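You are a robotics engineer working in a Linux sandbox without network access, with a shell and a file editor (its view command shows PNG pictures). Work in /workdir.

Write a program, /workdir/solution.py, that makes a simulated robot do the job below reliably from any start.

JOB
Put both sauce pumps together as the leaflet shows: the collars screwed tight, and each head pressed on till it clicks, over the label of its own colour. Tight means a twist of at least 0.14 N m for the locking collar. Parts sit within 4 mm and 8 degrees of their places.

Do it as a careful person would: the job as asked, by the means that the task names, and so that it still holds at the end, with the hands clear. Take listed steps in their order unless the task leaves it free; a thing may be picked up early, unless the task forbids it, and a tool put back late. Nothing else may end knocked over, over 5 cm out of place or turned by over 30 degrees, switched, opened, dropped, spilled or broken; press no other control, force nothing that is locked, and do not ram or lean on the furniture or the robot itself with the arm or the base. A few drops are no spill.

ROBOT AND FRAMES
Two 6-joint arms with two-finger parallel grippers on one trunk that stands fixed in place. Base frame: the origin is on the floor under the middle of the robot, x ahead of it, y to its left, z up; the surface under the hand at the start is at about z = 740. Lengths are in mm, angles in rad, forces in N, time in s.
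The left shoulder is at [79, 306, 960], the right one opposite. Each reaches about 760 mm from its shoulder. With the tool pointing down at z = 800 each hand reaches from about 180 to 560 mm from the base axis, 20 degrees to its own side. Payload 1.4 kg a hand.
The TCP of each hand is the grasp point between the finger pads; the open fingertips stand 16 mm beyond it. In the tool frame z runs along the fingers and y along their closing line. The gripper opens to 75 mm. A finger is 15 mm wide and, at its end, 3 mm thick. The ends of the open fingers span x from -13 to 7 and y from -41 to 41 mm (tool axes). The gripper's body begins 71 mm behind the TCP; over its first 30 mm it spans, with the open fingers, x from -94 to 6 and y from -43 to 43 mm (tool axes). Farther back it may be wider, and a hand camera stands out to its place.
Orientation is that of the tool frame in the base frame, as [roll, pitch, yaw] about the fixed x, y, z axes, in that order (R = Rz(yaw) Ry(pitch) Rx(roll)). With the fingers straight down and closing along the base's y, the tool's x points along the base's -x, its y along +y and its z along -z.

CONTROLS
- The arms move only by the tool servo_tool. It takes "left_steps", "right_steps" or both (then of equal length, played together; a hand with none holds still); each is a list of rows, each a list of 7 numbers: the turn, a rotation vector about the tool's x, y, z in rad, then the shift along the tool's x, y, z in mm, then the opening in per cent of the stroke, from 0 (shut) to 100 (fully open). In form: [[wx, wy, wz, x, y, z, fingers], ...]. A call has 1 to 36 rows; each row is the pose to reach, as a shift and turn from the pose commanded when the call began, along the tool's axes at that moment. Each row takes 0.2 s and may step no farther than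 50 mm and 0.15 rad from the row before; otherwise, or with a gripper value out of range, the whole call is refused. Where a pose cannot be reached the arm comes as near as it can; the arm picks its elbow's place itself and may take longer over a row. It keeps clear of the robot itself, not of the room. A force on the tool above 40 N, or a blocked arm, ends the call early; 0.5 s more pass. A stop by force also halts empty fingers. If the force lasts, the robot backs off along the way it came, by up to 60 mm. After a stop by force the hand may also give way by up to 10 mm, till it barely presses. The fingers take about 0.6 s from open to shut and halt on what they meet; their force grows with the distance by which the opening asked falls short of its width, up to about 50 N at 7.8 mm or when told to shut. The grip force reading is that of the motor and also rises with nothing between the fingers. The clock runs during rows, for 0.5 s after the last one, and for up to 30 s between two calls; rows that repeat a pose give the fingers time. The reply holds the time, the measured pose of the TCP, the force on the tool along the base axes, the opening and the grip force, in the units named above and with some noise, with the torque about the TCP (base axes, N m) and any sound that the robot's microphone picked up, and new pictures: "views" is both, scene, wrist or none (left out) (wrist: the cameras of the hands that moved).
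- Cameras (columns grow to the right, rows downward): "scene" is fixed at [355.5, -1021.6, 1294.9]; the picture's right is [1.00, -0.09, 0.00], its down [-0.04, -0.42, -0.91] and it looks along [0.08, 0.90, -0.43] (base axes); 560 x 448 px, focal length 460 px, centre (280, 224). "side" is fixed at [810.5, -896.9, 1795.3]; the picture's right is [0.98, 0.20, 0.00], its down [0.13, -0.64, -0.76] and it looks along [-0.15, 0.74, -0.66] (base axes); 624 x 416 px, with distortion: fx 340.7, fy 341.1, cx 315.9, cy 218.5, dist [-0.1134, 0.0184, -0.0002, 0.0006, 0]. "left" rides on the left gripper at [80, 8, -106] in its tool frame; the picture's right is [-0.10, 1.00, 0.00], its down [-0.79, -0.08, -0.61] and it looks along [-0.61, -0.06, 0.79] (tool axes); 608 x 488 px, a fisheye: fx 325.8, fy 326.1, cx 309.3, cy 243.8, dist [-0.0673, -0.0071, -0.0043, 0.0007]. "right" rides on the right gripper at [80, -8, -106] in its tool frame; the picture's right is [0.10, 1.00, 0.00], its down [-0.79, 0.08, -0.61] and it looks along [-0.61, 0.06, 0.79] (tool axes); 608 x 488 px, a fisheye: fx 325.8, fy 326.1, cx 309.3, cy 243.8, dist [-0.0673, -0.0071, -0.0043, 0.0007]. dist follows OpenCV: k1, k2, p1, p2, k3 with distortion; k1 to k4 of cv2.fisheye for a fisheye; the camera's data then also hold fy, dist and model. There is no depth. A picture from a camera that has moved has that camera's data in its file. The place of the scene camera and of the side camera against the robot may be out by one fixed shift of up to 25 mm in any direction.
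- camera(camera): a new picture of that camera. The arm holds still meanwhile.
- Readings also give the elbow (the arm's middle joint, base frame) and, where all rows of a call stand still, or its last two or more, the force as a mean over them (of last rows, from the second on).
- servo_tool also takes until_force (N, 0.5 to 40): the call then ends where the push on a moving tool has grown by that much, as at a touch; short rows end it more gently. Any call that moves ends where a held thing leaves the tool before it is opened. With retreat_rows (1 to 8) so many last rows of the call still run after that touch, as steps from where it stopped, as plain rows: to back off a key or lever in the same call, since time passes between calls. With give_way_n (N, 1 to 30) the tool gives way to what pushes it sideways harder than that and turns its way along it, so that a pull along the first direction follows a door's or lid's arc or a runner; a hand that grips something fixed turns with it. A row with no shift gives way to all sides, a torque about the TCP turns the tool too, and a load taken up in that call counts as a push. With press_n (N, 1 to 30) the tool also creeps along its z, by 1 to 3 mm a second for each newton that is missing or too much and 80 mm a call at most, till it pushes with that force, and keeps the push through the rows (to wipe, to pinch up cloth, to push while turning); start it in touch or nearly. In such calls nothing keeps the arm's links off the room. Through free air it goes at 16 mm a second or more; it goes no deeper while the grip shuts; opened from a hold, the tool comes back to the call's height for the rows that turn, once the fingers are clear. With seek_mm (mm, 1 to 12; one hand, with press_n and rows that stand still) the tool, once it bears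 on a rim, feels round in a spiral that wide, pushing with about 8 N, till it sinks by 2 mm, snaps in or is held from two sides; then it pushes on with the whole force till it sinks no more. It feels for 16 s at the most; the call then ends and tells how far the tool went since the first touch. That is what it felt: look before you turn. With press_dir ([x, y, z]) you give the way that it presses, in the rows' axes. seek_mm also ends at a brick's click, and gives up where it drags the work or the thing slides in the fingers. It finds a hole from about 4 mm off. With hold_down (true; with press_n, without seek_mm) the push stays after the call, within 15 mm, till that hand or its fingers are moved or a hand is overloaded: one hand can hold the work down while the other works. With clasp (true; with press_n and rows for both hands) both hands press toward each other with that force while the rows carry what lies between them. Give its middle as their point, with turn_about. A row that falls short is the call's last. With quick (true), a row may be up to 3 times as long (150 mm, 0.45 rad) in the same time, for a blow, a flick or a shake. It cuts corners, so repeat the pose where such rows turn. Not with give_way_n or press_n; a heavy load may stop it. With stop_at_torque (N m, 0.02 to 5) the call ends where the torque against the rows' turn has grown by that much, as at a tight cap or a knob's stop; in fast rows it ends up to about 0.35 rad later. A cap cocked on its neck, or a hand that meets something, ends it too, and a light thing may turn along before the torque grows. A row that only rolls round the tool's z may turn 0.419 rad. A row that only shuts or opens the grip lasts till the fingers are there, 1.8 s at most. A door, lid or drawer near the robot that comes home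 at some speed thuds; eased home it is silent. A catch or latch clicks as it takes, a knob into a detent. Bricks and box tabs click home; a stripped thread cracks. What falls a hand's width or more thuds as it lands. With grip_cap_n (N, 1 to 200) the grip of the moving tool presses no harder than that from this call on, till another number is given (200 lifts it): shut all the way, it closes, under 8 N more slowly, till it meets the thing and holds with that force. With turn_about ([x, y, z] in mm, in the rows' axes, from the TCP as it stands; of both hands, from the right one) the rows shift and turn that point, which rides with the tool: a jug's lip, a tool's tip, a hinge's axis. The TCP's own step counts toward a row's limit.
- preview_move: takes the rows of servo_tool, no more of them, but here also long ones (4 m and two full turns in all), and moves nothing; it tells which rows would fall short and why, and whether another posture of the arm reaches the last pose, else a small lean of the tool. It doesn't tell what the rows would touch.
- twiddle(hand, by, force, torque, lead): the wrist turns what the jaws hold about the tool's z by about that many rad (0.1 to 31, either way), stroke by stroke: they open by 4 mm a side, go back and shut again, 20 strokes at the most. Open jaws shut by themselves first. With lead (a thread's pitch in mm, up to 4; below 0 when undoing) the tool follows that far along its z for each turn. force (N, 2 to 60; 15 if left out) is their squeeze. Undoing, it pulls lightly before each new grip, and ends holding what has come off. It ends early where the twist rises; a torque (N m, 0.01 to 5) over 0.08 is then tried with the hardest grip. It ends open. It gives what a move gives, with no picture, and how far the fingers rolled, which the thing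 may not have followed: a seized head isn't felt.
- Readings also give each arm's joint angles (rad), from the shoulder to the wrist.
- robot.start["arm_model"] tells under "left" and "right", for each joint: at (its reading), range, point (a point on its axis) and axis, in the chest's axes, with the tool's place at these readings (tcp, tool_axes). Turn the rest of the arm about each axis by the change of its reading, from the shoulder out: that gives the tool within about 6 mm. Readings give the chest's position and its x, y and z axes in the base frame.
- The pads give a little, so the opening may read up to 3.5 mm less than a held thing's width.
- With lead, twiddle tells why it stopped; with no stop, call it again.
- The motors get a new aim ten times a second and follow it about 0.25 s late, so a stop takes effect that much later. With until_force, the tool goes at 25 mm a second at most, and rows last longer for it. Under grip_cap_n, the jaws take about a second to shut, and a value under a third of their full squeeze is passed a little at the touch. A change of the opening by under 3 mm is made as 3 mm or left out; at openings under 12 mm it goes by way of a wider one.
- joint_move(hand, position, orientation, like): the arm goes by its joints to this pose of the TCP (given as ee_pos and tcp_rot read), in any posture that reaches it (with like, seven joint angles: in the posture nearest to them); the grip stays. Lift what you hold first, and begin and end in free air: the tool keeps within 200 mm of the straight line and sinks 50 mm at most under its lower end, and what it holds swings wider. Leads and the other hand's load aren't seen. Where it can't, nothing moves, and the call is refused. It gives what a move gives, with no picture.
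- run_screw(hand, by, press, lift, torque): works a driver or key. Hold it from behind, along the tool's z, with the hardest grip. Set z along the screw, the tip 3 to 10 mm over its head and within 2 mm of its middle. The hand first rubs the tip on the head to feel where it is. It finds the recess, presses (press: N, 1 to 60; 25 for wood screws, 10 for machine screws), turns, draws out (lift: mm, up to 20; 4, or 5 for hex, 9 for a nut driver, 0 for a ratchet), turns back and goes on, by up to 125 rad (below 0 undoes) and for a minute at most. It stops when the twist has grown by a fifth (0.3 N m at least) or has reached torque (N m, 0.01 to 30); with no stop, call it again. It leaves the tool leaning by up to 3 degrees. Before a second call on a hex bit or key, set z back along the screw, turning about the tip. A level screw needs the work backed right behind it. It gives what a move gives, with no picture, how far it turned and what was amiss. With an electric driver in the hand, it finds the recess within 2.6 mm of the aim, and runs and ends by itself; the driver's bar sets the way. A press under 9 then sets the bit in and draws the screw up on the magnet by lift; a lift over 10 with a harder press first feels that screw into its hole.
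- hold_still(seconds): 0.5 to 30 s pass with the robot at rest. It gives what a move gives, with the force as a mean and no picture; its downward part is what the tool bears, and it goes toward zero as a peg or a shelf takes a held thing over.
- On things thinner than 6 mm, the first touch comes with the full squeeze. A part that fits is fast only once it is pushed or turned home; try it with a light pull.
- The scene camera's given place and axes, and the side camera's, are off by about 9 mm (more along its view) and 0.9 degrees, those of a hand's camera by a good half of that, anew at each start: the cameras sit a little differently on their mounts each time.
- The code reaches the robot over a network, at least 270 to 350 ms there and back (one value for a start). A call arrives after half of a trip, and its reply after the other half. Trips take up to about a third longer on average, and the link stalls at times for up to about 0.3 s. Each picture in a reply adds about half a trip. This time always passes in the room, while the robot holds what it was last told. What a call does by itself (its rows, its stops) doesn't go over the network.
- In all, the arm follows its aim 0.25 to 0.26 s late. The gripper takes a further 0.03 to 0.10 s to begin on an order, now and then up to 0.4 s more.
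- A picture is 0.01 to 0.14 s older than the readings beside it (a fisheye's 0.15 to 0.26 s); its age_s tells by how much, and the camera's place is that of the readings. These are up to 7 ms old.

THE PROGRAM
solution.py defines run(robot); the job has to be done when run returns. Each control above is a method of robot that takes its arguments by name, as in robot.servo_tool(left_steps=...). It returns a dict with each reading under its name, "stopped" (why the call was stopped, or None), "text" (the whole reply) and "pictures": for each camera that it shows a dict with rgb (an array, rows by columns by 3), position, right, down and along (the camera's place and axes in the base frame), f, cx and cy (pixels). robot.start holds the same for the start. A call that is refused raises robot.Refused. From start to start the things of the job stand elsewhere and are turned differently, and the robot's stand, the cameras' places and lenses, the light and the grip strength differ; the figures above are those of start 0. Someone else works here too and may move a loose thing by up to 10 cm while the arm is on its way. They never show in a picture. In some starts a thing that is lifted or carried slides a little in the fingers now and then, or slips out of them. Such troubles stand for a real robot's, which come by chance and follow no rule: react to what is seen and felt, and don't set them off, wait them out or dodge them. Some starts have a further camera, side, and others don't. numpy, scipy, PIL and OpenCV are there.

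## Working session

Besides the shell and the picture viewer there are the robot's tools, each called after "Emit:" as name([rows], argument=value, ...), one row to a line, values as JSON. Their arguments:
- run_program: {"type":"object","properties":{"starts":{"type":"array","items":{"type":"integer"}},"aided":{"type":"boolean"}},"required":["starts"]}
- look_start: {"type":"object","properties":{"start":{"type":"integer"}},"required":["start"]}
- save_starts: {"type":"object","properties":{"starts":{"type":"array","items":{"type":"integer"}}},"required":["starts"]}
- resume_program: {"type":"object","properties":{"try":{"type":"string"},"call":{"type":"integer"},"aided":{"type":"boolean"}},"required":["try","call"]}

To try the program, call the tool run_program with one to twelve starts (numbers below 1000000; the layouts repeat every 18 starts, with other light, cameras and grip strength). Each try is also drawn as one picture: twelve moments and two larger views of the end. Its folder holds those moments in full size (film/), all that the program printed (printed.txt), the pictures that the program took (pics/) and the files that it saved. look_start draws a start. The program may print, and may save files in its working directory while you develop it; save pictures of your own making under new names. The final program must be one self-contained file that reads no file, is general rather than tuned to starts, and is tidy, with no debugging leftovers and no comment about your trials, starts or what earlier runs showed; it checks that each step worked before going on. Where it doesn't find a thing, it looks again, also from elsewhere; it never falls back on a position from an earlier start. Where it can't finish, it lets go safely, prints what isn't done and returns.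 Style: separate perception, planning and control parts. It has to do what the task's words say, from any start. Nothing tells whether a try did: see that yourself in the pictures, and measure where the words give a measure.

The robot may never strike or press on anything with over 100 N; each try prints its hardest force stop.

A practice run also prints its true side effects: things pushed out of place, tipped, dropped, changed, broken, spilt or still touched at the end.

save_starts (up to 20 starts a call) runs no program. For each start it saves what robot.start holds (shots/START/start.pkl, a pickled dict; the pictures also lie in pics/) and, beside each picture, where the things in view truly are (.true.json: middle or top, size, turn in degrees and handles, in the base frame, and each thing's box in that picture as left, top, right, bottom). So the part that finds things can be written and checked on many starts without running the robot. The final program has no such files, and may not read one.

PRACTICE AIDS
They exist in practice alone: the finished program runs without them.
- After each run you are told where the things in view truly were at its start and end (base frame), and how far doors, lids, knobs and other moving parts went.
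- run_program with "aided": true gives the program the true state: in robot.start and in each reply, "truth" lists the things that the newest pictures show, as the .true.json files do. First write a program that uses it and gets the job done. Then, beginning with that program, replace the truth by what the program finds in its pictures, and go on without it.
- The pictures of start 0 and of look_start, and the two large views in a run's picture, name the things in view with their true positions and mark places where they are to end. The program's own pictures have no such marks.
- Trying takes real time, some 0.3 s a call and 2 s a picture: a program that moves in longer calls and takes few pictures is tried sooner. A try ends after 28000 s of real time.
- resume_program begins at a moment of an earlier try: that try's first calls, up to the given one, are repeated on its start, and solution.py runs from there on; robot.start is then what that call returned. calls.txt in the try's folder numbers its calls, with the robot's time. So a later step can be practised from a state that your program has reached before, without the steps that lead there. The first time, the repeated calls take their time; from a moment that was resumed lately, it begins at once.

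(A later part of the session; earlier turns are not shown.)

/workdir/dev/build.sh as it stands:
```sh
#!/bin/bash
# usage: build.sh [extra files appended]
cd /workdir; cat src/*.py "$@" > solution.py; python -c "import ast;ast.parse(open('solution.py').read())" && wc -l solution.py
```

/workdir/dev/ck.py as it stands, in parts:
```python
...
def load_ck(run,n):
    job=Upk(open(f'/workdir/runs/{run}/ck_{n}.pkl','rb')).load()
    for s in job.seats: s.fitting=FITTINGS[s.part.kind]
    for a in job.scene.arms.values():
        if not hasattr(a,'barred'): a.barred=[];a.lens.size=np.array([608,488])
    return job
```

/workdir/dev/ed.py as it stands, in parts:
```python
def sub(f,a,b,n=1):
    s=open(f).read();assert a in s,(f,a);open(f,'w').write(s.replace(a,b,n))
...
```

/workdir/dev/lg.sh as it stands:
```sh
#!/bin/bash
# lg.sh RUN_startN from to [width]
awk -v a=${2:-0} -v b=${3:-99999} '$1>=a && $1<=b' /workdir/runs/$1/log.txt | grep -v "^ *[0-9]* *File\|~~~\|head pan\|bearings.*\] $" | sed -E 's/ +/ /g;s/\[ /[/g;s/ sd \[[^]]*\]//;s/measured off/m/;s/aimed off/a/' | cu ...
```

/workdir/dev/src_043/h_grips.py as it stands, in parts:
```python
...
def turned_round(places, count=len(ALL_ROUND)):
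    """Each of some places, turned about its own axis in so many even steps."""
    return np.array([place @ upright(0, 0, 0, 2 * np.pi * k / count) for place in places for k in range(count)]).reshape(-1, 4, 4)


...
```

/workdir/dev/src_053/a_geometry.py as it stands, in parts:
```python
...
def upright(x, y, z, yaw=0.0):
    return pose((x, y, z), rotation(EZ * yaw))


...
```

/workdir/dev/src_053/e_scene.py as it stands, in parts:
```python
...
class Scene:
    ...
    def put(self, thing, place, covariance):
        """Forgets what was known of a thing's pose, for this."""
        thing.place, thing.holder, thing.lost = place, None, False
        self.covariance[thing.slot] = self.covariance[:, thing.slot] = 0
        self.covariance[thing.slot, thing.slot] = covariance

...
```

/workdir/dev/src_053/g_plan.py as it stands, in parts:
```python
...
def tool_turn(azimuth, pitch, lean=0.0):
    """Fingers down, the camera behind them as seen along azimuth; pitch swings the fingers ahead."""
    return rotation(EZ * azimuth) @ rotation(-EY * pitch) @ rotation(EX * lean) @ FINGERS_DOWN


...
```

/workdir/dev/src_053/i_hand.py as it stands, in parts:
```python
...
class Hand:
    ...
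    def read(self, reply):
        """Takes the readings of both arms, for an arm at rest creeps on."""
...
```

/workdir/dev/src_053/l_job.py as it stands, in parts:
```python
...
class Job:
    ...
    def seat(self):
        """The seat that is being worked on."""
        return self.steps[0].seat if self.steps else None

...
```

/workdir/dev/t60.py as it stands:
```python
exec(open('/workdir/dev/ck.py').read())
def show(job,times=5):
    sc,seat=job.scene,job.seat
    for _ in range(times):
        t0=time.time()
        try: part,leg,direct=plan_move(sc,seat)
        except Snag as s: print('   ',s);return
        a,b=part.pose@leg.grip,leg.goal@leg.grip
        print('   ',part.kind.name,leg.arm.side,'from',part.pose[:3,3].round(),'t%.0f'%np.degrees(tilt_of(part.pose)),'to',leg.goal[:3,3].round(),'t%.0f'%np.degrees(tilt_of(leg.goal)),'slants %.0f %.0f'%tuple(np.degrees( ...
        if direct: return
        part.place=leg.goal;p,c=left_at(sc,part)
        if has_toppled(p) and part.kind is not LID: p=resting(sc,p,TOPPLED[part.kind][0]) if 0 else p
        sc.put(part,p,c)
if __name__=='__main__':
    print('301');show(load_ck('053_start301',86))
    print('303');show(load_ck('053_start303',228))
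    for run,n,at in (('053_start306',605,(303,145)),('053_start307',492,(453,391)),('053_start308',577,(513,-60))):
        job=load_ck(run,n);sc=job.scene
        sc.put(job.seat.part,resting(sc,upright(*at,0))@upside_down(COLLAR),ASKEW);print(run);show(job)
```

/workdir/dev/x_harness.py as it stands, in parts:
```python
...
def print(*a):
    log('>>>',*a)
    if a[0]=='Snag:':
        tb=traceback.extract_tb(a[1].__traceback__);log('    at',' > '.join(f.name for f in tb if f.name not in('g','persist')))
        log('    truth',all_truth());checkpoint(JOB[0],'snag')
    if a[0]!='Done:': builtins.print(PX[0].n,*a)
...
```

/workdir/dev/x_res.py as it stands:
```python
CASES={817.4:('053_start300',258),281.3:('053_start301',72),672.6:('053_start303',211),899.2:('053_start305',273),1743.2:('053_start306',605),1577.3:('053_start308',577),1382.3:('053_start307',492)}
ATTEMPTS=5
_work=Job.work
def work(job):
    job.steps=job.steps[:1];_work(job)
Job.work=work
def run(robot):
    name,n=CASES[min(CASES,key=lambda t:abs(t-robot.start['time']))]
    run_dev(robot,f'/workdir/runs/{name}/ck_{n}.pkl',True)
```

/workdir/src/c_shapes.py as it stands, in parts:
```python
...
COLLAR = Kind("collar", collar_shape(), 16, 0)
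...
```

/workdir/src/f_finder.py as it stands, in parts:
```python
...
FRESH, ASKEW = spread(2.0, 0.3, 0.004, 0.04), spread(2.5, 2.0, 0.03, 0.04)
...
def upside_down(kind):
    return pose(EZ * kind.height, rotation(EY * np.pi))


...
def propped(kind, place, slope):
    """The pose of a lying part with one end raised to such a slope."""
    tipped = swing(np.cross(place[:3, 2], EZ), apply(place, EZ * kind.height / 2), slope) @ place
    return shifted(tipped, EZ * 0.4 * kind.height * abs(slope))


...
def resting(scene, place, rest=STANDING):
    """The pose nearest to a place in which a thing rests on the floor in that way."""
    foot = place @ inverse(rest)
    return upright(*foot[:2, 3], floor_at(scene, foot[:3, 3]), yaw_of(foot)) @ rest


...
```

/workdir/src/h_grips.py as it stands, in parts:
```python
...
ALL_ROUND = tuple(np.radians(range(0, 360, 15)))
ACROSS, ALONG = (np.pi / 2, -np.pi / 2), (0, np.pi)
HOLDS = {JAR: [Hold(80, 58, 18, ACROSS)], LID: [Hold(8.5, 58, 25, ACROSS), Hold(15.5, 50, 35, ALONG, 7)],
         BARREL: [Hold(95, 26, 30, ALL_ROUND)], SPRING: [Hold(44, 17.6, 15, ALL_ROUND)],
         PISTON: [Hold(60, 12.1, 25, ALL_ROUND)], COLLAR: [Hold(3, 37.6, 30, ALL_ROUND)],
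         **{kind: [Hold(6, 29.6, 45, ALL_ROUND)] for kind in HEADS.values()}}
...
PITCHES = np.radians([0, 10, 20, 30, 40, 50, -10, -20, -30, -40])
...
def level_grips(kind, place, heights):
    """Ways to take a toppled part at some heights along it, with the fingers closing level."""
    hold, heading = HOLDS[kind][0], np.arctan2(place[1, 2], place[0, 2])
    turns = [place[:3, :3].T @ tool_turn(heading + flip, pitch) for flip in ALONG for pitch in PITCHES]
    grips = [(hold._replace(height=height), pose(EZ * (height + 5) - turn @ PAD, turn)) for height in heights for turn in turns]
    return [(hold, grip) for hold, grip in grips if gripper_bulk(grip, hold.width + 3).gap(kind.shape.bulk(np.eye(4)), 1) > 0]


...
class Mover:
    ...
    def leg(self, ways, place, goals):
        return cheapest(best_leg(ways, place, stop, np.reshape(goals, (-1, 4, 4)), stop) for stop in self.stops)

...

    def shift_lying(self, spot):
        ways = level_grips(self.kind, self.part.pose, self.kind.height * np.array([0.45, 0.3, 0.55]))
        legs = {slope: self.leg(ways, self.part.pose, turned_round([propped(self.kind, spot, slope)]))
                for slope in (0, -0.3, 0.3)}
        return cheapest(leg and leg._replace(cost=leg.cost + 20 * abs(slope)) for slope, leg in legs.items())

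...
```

```bash
cd /workdir && export OMP_NUM_THREADS=1 OPENBLAS_NUM_THREADS=1 && python - <<'E'
exec(open('dev/ed.py').read())
f='src/h_grips.py'
sub(f,'''    """Ways to take a toppled part at some heights along it, with the fingers closing level."""
    hold, heading = HOLDS[kind][0], np.arctan2(place[1, 2], place[0, 2])
    turns = [place[:3, :3].T @ tool_turn(heading + flip, pitch) for flip in ALONG for pitch in PITCHES]
''','''    """Ways to take a toppled part at some heights along it, with the fingers closing level."""
    hold, heading = HOLDS[kind][0], np.arctan2(place[1, 2], place[0, 2])
    sides = ALL_ROUND[::2] if place[2, 2] < -0.95 else ALONG
    turns = [place[:3, :3].T @ tool_turn(heading + side, pitch) for side in sides for pitch in PITCHES]
''')
sub(f,'''    def shift_lying(self, spot):
        ways = level_grips(self.kind, self.part.pose, self.kind.height * np.array([0.45, 0.3, 0.55]))
        legs = {slope: self.leg(ways, self.part.pose, turned_round([propped(self.kind, spot, slope)]))
''','''    @functools.cached_property
    def middle_grips(self):
        return level_grips(self.kind, self.part.pose, self.kind.height * np.array([0.45, 0.3, 0.55]))

    def shift_lying(self, spot):
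        legs = {slope: self.leg(self.middle_grips, self.part.pose, turned_round([propped(self.kind, spot, slope)]))
''')
E
cat > dev/t61.py <<'E'
__name__='x'
exec(open('/workdir/dev/t60.py').read())
for run,n,at in (('053_start306',605,(303,145)),('053_start307',492,(453,391)),('053_start308',577,(513,-60))):
    job=load_ck(run,n);sc=job.scene
    sc.put(job.seat.part,resting(sc,upright(*at,0))@upside_down(COLLAR),ASKEW);print(run);show(job)
E
timeout 570 python dev/t61.py; sed -n 205,232p src/c_shapes.py
```

```text
053_start306
    collar right from [303. 145. 756.] t180 to [272. 126. 763.] t107 slants 30 43 cost 10.4 False 13 s
    collar left from [272. 126. 763.] t107 to [268. 133. 759.] t90 slants 20 3 cost 0.7 False 10 s
    collar left from [268. 133. 759.] t90 to [501. 108. 740.] t0 slants 40 50 cost 7.5 False 10 s
    collar left from [501. 108. 740.] t0 to [304. -15. 883.] t0 slants 10 10 cost 1.4 True 0 s
053_start307
    red head left from [392. 392. 744.] t0 to [361. -18. 740.] t0 slants 0 0 cost 0.5 False 11 s
    no grip takes the collar to its place
053_start308
    collar right from [513. -60. 756.] t180 to [ 394. -153.  763.] t90 slants 50 40 cost 8.2 False 11 s
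    collar right from [ 394. -153.  763.] t90 to [ 398. -160.  744.] t0 slants 40 50 cost 8.7 False 9 s
    collar left from [ 398. -160.  744.] t0 to [484.  69. 884.] t0 slants 30 30 cost 2.0 True 0 s

def spring_shape():
    shape = Shape(3)
    shape.turned(8.8, 0, 60, WIRE)
    return shape


def piston_shape():
    shape = Shape(2)
    shape.turned(9.8, 0, 20, CREAM)
    shape.turned(6.05, 20, 76.7, CREAM, ends=(False, True))
    shape.turned(4.6, 76.7, 87.8, CREAM, ends=(False, True))
    return shape


def collar_shape():
    shape = Shape(2)
    shape.turned(18.9, 0, 16, DARK, ends=(True, False))
    shape.ring(18.9, 16, ANY)
    shape.ring(7, 16, ANY, (0, 1), (-1, 0))
    shape.ring(13.5, 0, ANY, (0, -1), (-1, 0))
    return shape


def head_shape(cue):
    """Its spout points along -y."""
    shape = Shape(2)
    shape.turned(14.8, 0, 23.6, cue, ends=(True, False))
```

```bash
cd /workdir && sed -i 's/ATTEMPTS=5/ATTEMPTS=6/' dev/x_res.py && dev/build.sh dev/x_harness.py dev/x_res.py
```

```text
3028 solution.py
```

Emit:
resume_program(try="053_start306", call=605, aided=true)

```text
start 306: the program ran to its end; ended at 2229 s after 144 calls; force stops 0; side effects: none; picture: runs/061_start306/film.png
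truly, at the start (base frame, mm): sauce pump stand middle [361.0, -27.0, 765.0], turned -18.0 degrees; sauce jar middle [498.0, 384.0, 796.0], turned -98.0 degrees; jar lid middle [350.0, 403.0, 754.0], turned -98.0 degrees; pump barrel middle [502.0, 300.0, 799.0], turned -98.0 degrees; pump spring middle [453.0, 233.0, 774.0], turned -98.0 degrees; pump piston middle [408.0, 313.0, 788.0], turned -98.0 degrees; sauce jar middle [506.0, -378.0, 796.0], turned 88.0 degrees; jar lid middle [336.0, -351.0, 754.0], turned 16.0 degrees; pump barrel middle [299.0, -495.0, 795.0], turned 175.0 degrees; pump spring middle [463.0, -240.0, 774.0], turned -90.0 degrees; pump piston middle [408.0, -313.0, 788.0], turned -90.0 degrees; locking collar middle [364.0, 250.0, 752.0], turned -8.0 degrees; yellow pump head middle [384.0, -502.0, 754.0], turned 60.0 degrees; locking collar middle [373.0, -245.0, 752.0], turned 0.0 degrees; red pump head middle [295.0, 310.0, 758.0], turned -98.0 degrees; left sauce pump tray middle [405.0, 326.0, 749.0], turned -98.0 degrees
truly, at the end (base frame, mm): sauce pump stand middle [361.0, -27.0, 765.0], turned -18.0 degrees; sauce jar middle [311.0, -10.0, 798.0], turned 162.0 degrees; jar lid middle [311.0, -10.0, 855.0], turned 162.0 degrees; pump barrel middle [310.0, -9.0, 834.0], turned -107.0 degrees; pump piston middle [310.0, -9.0, 889.0], turned -147.0 degrees; sauce jar middle [409.0, -45.0, 798.0], turned 162.0 degrees; jar lid middle [408.0, -45.0, 855.0], turned 162.0 degrees; pump barrel middle [407.0, -45.0, 834.0], turned -108.0 degrees; pump piston middle [407.0, -45.0, 889.0], turned -48.0 degrees; locking collar middle [310.0, -9.0, 891.0], turned -18.0 degrees; yellow pump head middle [384.0, -502.0, 754.0], turned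 60.0 degrees; locking collar middle [373.0, -245.0, 752.0], turned 0.0 degrees; red pump head middle [294.0, 310.0, 758.0], turned -98.0 degrees; right sauce pump tray middle [403.0, -325.0, 749.0], turned -90.0 degrees; left sauce pump tray middle [405.0, 326.0, 749.0], turned -98.0 degrees; red staff t-shirt middle [438.0, -637.0, 784.0], its own corners (two of the hem, then the upper outer ends) [[429.0, -543.0, 744.0], [457.0, -647.0, 742.0], [308.0, -556.0, 752.0], [497.0, -567.0, 741.0]], the middle of its top edge [405.0, -748.0, 745.0], 12% lying open
625 Snag: the collar is upside down
656 Snag: the collar is not where it was
749 Both pumps are together.
```

```bash
cd /workdir && dev/lg.sh 061_start306 623 750 420 | grep -v "SHIFTED\|look \| a \[\| m \[" | sed -E 's/(now|truth) sta.* (col \[[^]]*\] y-?[0-9]+ t[0-9]+) hea.*/\1 \2/' | cut -c1-200 | head -50
```

```text
 623 CHECKPOINT fitting the yellow pump's collar rss 168 t 1810.6 wall 59 cpu 4
 623 TAKE collar left at [303. 145. 740.] tilt 0 pitch 10 cost 1.1 h 3
 625 >>> Snag: the collar is upside down
 625 at do > fetch > pick_up > take > reach_for > inspect
 625 truth col [373 -245 752] y0 t0
 625 CHECKPOINT snag rss 181 t 1816.2 wall 65 cpu 6
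 627 TAKE collar right at [303. 144. 756.] tilt 180 pitch 30 cost 10.6 h 5
 639 gripped 36.7 29.6 place [1.9 -0. 4.8] F [1.5 0.8 0.4] M [-0.04 0.03 0. ]
 641 SET DOWN [272. 126. 763.] tilt 107
 646 lowered (0, 2) off [-33.3 141.4 -157.9] rot [4.7 124. 80.6] F [-1.1 -1.4 7.8] M [-0.09 0. -0.02]
 650 now col [373 -245 752] y0 t0
 650 TAKE collar left at [295. 99. 763.] tilt 108 pitch 88 cost 0.7 h 5
 656 >>> Snag: the collar is not where it was
 656 at do > fetch > pick_up > take > reach_for > inspect
 656 truth col [373 -245 752] y0 t0
 656 CHECKPOINT snag rss 199 t 1943.1 wall 201 cpu 39
 669 finds toppl collar 5 views [301 106 759]/t91:0.72 [301 106 759]/t91:0.65 [185 157 770]/t72:0.34
 669 finds find_ collar 5 views [301 106 759]/t91:0.67 [301 106 759]/t91:0.60 [174 138 748]/t0:0.30
 672 TAKE collar left at [296. 100. 759.] tilt 91 pitch 89 cost 0.9 h 9
 682 gripped 36.2 29.7 place [13.7 0. 9.8] F [-0.4 -0.5 -0.4] M [0.01 0.02 0.01]
 684 SET DOWN [268. 133. 759.] tilt 90
 688 lowered (0, 2) off [-37.3 147.9 -161.1] rot [72.6 67.1 72.5] F [-1.4 0.1 7.8] M [-0.06 -0.05 0.05]
 692 now col [373 -245 752] y0 t0
 692 TAKE collar left at [265. 126. 760.] tilt 90 pitch 50 cost 6.7 h 3
 701 gripped 36.5 30.5 place [4.2 -0. 15.4] F [-0.2 -0.5 -0.4] M [-0.01 -0.02 -0.02]
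 703 SET DOWN [501. 108. 740.] tilt 0
 707 lowered (0, 2) off [198.8 122.1 -177.3] rot [-0.6 -0.5 79.3] F [-4.3 1.8 5.3] M [0.14 0. 0.05]
 711 now col [373 -245 752] y0 t0
 711 TAKE collar left at [504. 106. 740.] tilt 0 pitch 10 cost 1.3 h 3
 719 gripped 36.5 30.0 place [1.3 -0. 19.6] F [-1. 0.9 4.9] M [-0.11 0.09 -0.02]
 734 dipped off [-0.1 0. -5.7] rot [0.7 0.7 -0.1] at mouth [0.27 -0.6 ] F [-0.3 0. 1.3] M [0.03 0.03 0.01]
 737 lowered (0, 3) off [-0.4 1. -23.4] rot [0.2 0.2 -0.2] F [2.2 -1.6 0.2] M [0.04 -0.01 0.01]
 740 lowered (3, 3) off [0.6 -0.3 -35.8] rot [-0.2 0. -0. ] F [1. -0.7 3.3] M [-0.13 0. -0.02]
 748 >>> Done: fitting the yellow pump's collar
 749 >>> Both pumps are together.
 749 CHECKPOINT end rss 199 t 2228.6 wall 528 cpu 76
```

```bash
cd /workdir && for d in runs/0{39,40,41,42,43,45,46,47,48}_start*; do [ -f $d/log.txt ] && f=$d/log.txt || f=$d/printed.txt; n=$(grep -c "slipped" $f); if [ $n -gt 0 ]; then echo "== $d"; if [ -f $d/log.txt ]; then grep -E "TAKE|slipped|held thing left|finds find_" $f | grep -B2 -A1 "slipped" | grep -v "^--" | sed -E 's/ +/ /g' | cut -c1-130; else grep -A1 slipped $f; fi; fi; done 2>/dev/null | head -90; ls -d runs/0{39,40,41,42,43,45,46,47,48}_start* 2>/dev/null| wc -l
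```

```text
== runs/043_start24
Snag: a part slipped out of the left hand
Done: fitting the yellow pump's jar
== runs/043_start27
Snag: a part slipped out of the left hand
Done: fitting the red pump's lid
== runs/045_start32
 125 TAKE lid right at [ 366. -382. 743.] tilt 0 pitch 10 cost 2.6 h 16
 140 ! servo_tool stopped in row 7 (right hand): the held thing left the tool; the commanded pose is now the measured one ['stoppe
 140 >>> Snag: a part slipped out of the right hand
 157 finds find_ lid 5 views [ 369 -383 754]/t0:0.75 [ 386 -385 754]/t0:0.32 [ 446 -509 750]/t0:0.29
 176 TAKE lid right at [ 440. -346. 744.] tilt 0 pitch -0 cost 2.6 h 16
 186 ! servo_tool stopped in row 6 (right hand): the held thing left the tool; the commanded pose is now the measured one ['stoppe
 186 >>> Snag: a part slipped out of the right hand
 201 finds find_ lid 5 views [ 445 -347 754]/t0:0.79 [ 453 -504 750]/t0:0.27 [ 427 -532 750]/t0:0.26
 202 TAKE lid right at [ 445. -347. 744.] tilt 0 pitch -0 cost 2.6 h 16
 213 ! servo_tool stopped in row 15 (right hand): the held thing left the tool; the commanded pose is now the measured one ['heard
 213 >>> Snag: a part slipped out of the right hand
 227 finds find_ lid 4 views [ 470 -388 754]/t179:0.54 [ 425 -522 750]/t0:0.28
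== runs/047_start43
Snag: a part slipped out of the right hand
Done: fitting the yellow pump's jar
--
Snag: a part slipped out of the right hand
Snag: the left arm has no clear route
== runs/047_start47
Snag: a part slipped out of the right hand
Done: fitting the red pump's collar
== runs/048_start53
 89 TAKE jar left at [523. 468. 745.] tilt 0 pitch 10 cost 1.1 h 80
 104 ! servo_tool stopped in row 13 (left hand): the held thing left the tool; the commanded pose is now the measured one ['heard:
 104 >>> Snag: a part slipped out of the left hand
 119 finds find_ jar 5 views [451 438 796]/t0:0.70
45
```

```bash
cd /workdir && sed -n 228,272p src/c_shapes.py; dev/lg.sh 053_start307 868 920 600 | grep -v "look \|SHIFT" | cut -c1-620 | head -20; cat src/k_screwer.py
```

```text
def head_shape(cue):
    """Its spout points along -y."""
    shape = Shape(2)
    shape.turned(14.8, 0, 23.6, cue, ends=(True, False))
    shape.ring(14.8, 23.6, cue, unit([1, 1]), (1, 0))
    shape.turned(14.8, 23.6, 28, cue, 10.9, ends=(False, True))
    root, bend, tip = np.array([(0, 0, 19.3), (0, -49.7, 19.3), (0, -55.5, 9.75)])
    shape.turned(3.85, 15, 49.7, cue, frame=pointing(root, bend - root), ends=(False, False))
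    shape.turned(3.85, 2, np.linalg.norm(tip - bend), cue, frame=pointing(bend, tip - bend), ends=(False, True))
    return shape


def fingers_shape(opening):
    """The fingers' outline as their own camera sees it, in tool axes."""
    lines = [(EY, [(7, 2.7, 14.5), (7, 7.2, -9), (7, 13, -25), (7, 21.6, -45)]), (EZ, [(5.2, 0.3, 16.1), (5.2, 2, 16.1)])]
    if opening > 20:
        lines.append((-EY, [(-7.6, 0, 14), (-23.5, 0.4, -3.8), (-45.3, 2, -28)]))
    shape = Shape(1.5)
    for (out, corners), mirror in itertools.product(lines, ((1, 1, 1), (1, -1, 1))):
        corners = (np.array(corners) + EY * opening / 2) * mirror
        for start, end in zip(corners, corners[1:]):
            shape.edge(start, end, EX, 0 * EX, ANY, out * mirror)
    return shape


# folds: how many turns about its axis leave it the same (0: it is round).
Kind = namedtuple("Kind", "name shape height folds")
STAND = Kind("stand", stand_shape(), 50, 1)
TRAYS = {"left": Kind("left tray", tray_shape(1), 12, 1), "right": Kind("right tray", tray_shape(-1), 12, 1)}
JAR = Kind("jar", jar_shape(), 105, 2)
LID = Kind("lid", lid_shape(), 21, 2)
BARREL = Kind("barrel", barrel_shape(), 110, 4)
SPRING = Kind("spring", spring_shape(), 60, 0)
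PISTON = Kind("piston", piston_shape(), 88, 0)
COLLAR = Kind("collar", collar_shape(), 16, 0)
HEADS = {"red": Kind("red head", head_shape(RED), 28, 1), "yellow": Kind("yellow head", head_shape(YELLOW), 28, 1)}
 870 gripped 29.0 41.4 place [-5.8 0. 24.1] F [0.6 0.4 0.5] M [-0.04 -0.01 -0.02]
 872 DROP red head row 11 of 29
 873 ! servo_tool None ['heard: thud'] 0.0 49.4
 873 >>> Snag: a part slipped out of the left hand
 873 at do > bring > travel > follow > play > notice_drops
 873 truth sta [429 91 765] y-24 t0 jar [381 113 798] y156 t0 lid [381 113 855] y155 t0 bar [381 113 834] y-116 t0 spr [381 115 815] y-132 t0 pis [381 114 889] y-134 t0 jar [476 71 798] y-26 t0 lid [476 71 855] y-28 t0 bar [476 71 834] y-117 t0 spr [476 71 815] y-82 t0 pis [476 71 889] y-45 t0 col [381 114 897] y134 t180 hea [423 -419 754] y137 t0 col [476 71 885] y-28 t0 hea [368 392 783] y-93 t0 tra [475 417 749] y-93 t0
 873 CHECKPOINT snag rss 263 t 2405.0 wall 2931 cpu 207
 889 finds toppl red head 5 views [515 352 762]/t5:0.27
 889 finds find_ red head 5 views [515 352 758]/t0:0.27 [580 405 758]/t0:0.12
 899 finds toppl red head 9 views [515 351 762]/t6:0.29
 899 finds find_ red head 9 views [514 351 758]/t0:0.28 [580 405 758]/t0:0.18


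# ======================================================================
# Control: screwing a collar on
# ======================================================================

THREAD_LEAD = 2.0
TIGHT = 0.27
STACK_PLAY = 0.09


class Screwer:
    """Turns one collar stroke by stroke, in ever smaller steps as the twist (N m) rises, till it is tight."""

    def __init__(self, handler, seat):
        self.handler, self.scene, self.seat, self.collar = handler, handler.scene, seat, seat.part
        self.name = f"screwing the {seat.colour} pump's collar tight"
        self.hold, self.stroke = HOLDS[COLLAR][0], None
        self.idle_moments = []
        self.turned, self.tight = 0.0, False

    @property
    def hand(self):
        return self.handler.worker

    def tool_at(self, angle):
        """The tool's pose so far into a stroke."""
        return pose(self.collar.pose[:3, 3]) @ grip_of(self.hold, self.stroke.azimuth - angle, self.stroke.pitch)

    def swing_round(self, start, end):
        """Takes the open hand round the collar from one angle of the stroke to another."""
        astray = difference(self.hand.arm.tool, self.tool_at(start))
        self.hand.trace([nudged(self.tool_at(start + share * (end - start)), astray * (1 - share))
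                         for share in np.linspace(0, 1, 50)], 1.0)

    def twist(self):
        """The moment against the turn, beyond what the arm's own friction showed while the collar ran free."""
        if len(self.idle_moments) < 8:
            self.idle_moments.append(self.hand.wrench[5])
        return self.hand.wrench[5] - np.median(self.idle_moments)

    def turn(self):
        """One stroke with the collar in hand; gives how far it went."""
        first, axis, point = self.hand.arm.tool, self.collar.middle, self.collar.place[:3, 3]

        def turn_to(angle, force):
            target = shifted(swing(EZ, axis, -angle) @ first, -EZ * THREAD_LEAD * angle / (2 * np.pi))
            self.hand.slide(target, 0.8, force, point)

        angle, twist = 0.0, 0.1 if self.idle_moments else 0.0
        while angle < self.stroke.sweep and twist < TIGHT:
            angle = min(angle + (0.3 if twist < 0.08 else 0.06 if twist < 0.15 else 0.025), self.stroke.sweep)
            turn_to(angle, 2.5)
            twist = self.twist()
        self.tight = twist >= TIGHT
        if self.tight:
            angle -= STACK_PLAY + twist / STIFFNESS[5]
            turn_to(angle, 0)
        self.turned += angle
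        return angle

    def check(self):
        """Makes sure that the collar got tight at the bottom of its thread."""
        self.seat.go_farther()
        self.handler.eyes.look(self.hand, self.seat.support, self.collar)
        if not (self.tight and self.seat.holds()):
            raise Snag("the collar does not get tight in its place")

    def do(self):
        self.stroke = self.stroke or plan_stroke(self.scene, self.seat)
        angle = middle = self.stroke.sweep / 2
        self.handler.reach_for(self.stroke.arm, self.collar, lambda: self.tool_at(middle),
                               self.hold.width + RELEASE_OPENING, self.seat.stack)
        self.tight, enough = False, self.turned + 8 * np.pi
        while not self.tight and self.turned < enough:
            self.swing_round(angle, 0)
            self.handler.grip(self.collar, self.hold, lambda: self.tool_at(0))
            angle = self.turn()
            self.handler.release()
            self.scene.loosen(self.collar, spread(0.7, 0.7, 0.01, 0.01))
        self.swing_round(angle, middle)
        self.hand.rise(headroom(self.hand.arm.tool, self.seat.stack))
        self.check()
```

```bash
cd /workdir && export OMP_NUM_THREADS=1 OPENBLAS_NUM_THREADS=1 && dev/build.sh && rm -rf dev/src_062 && cp -r src dev/src_062 && cp solution.py dev/solution_062.py && awk 'length>132' solution.py | wc -l && (python -m pyflakes solution.py 2>/dev/null || true) && python - <<'E'
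import ast,re
src=open('/workdir/solution.py').read();t=ast.parse(src)
names=[n.name for n in ast.walk(t) if isinstance(n,(ast.FunctionDef,ast.ClassDef))]
for n in t.body:
    if isinstance(n,ast.Assign):
        for x in n.targets:
            names+= [e.id for e in ast.walk(x) if isinstance(e,ast.Name)]
print('unused:',[n for n in set(names) if len(re.findall(r'\b'+n+r'\b',src))<2])
print(re.findall(r'open\(|pickle|truth|import .*',src))
E
sed -n 1,30p solution.py
```

```text
2887 solution.py
0
unused: ['__add__', 'run']
['import contextlib', 'import functools', 'import itertools', 'import namedtuple', 'import cv2', 'import numpy as np', 'import ndimage', 'import block_diag', 'import ConvexHull']
"""Puts two sauce pumps together as their leaflet shows, with two soft arms and their hand cameras."""

import contextlib
import functools
import itertools
from collections import namedtuple

import cv2
import numpy as np
from scipy import ndimage
from scipy.linalg import block_diag
from scipy.spatial import ConvexHull

# ======================================================================
# Geometry (mm, rad; poses are 4 x 4 matrices)
# ======================================================================

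EX, EY, EZ = np.eye(3)
FINGERS_DOWN = np.diag([-1.0, 1.0, -1.0])


def unit(v):
    v = np.asarray(v, float)
    return v / (np.linalg.norm(v, axis=-1, keepdims=True) + 1e-12)


def wrap(angle, period=2 * np.pi):
    return (angle + period / 2) % period - period / 2
```

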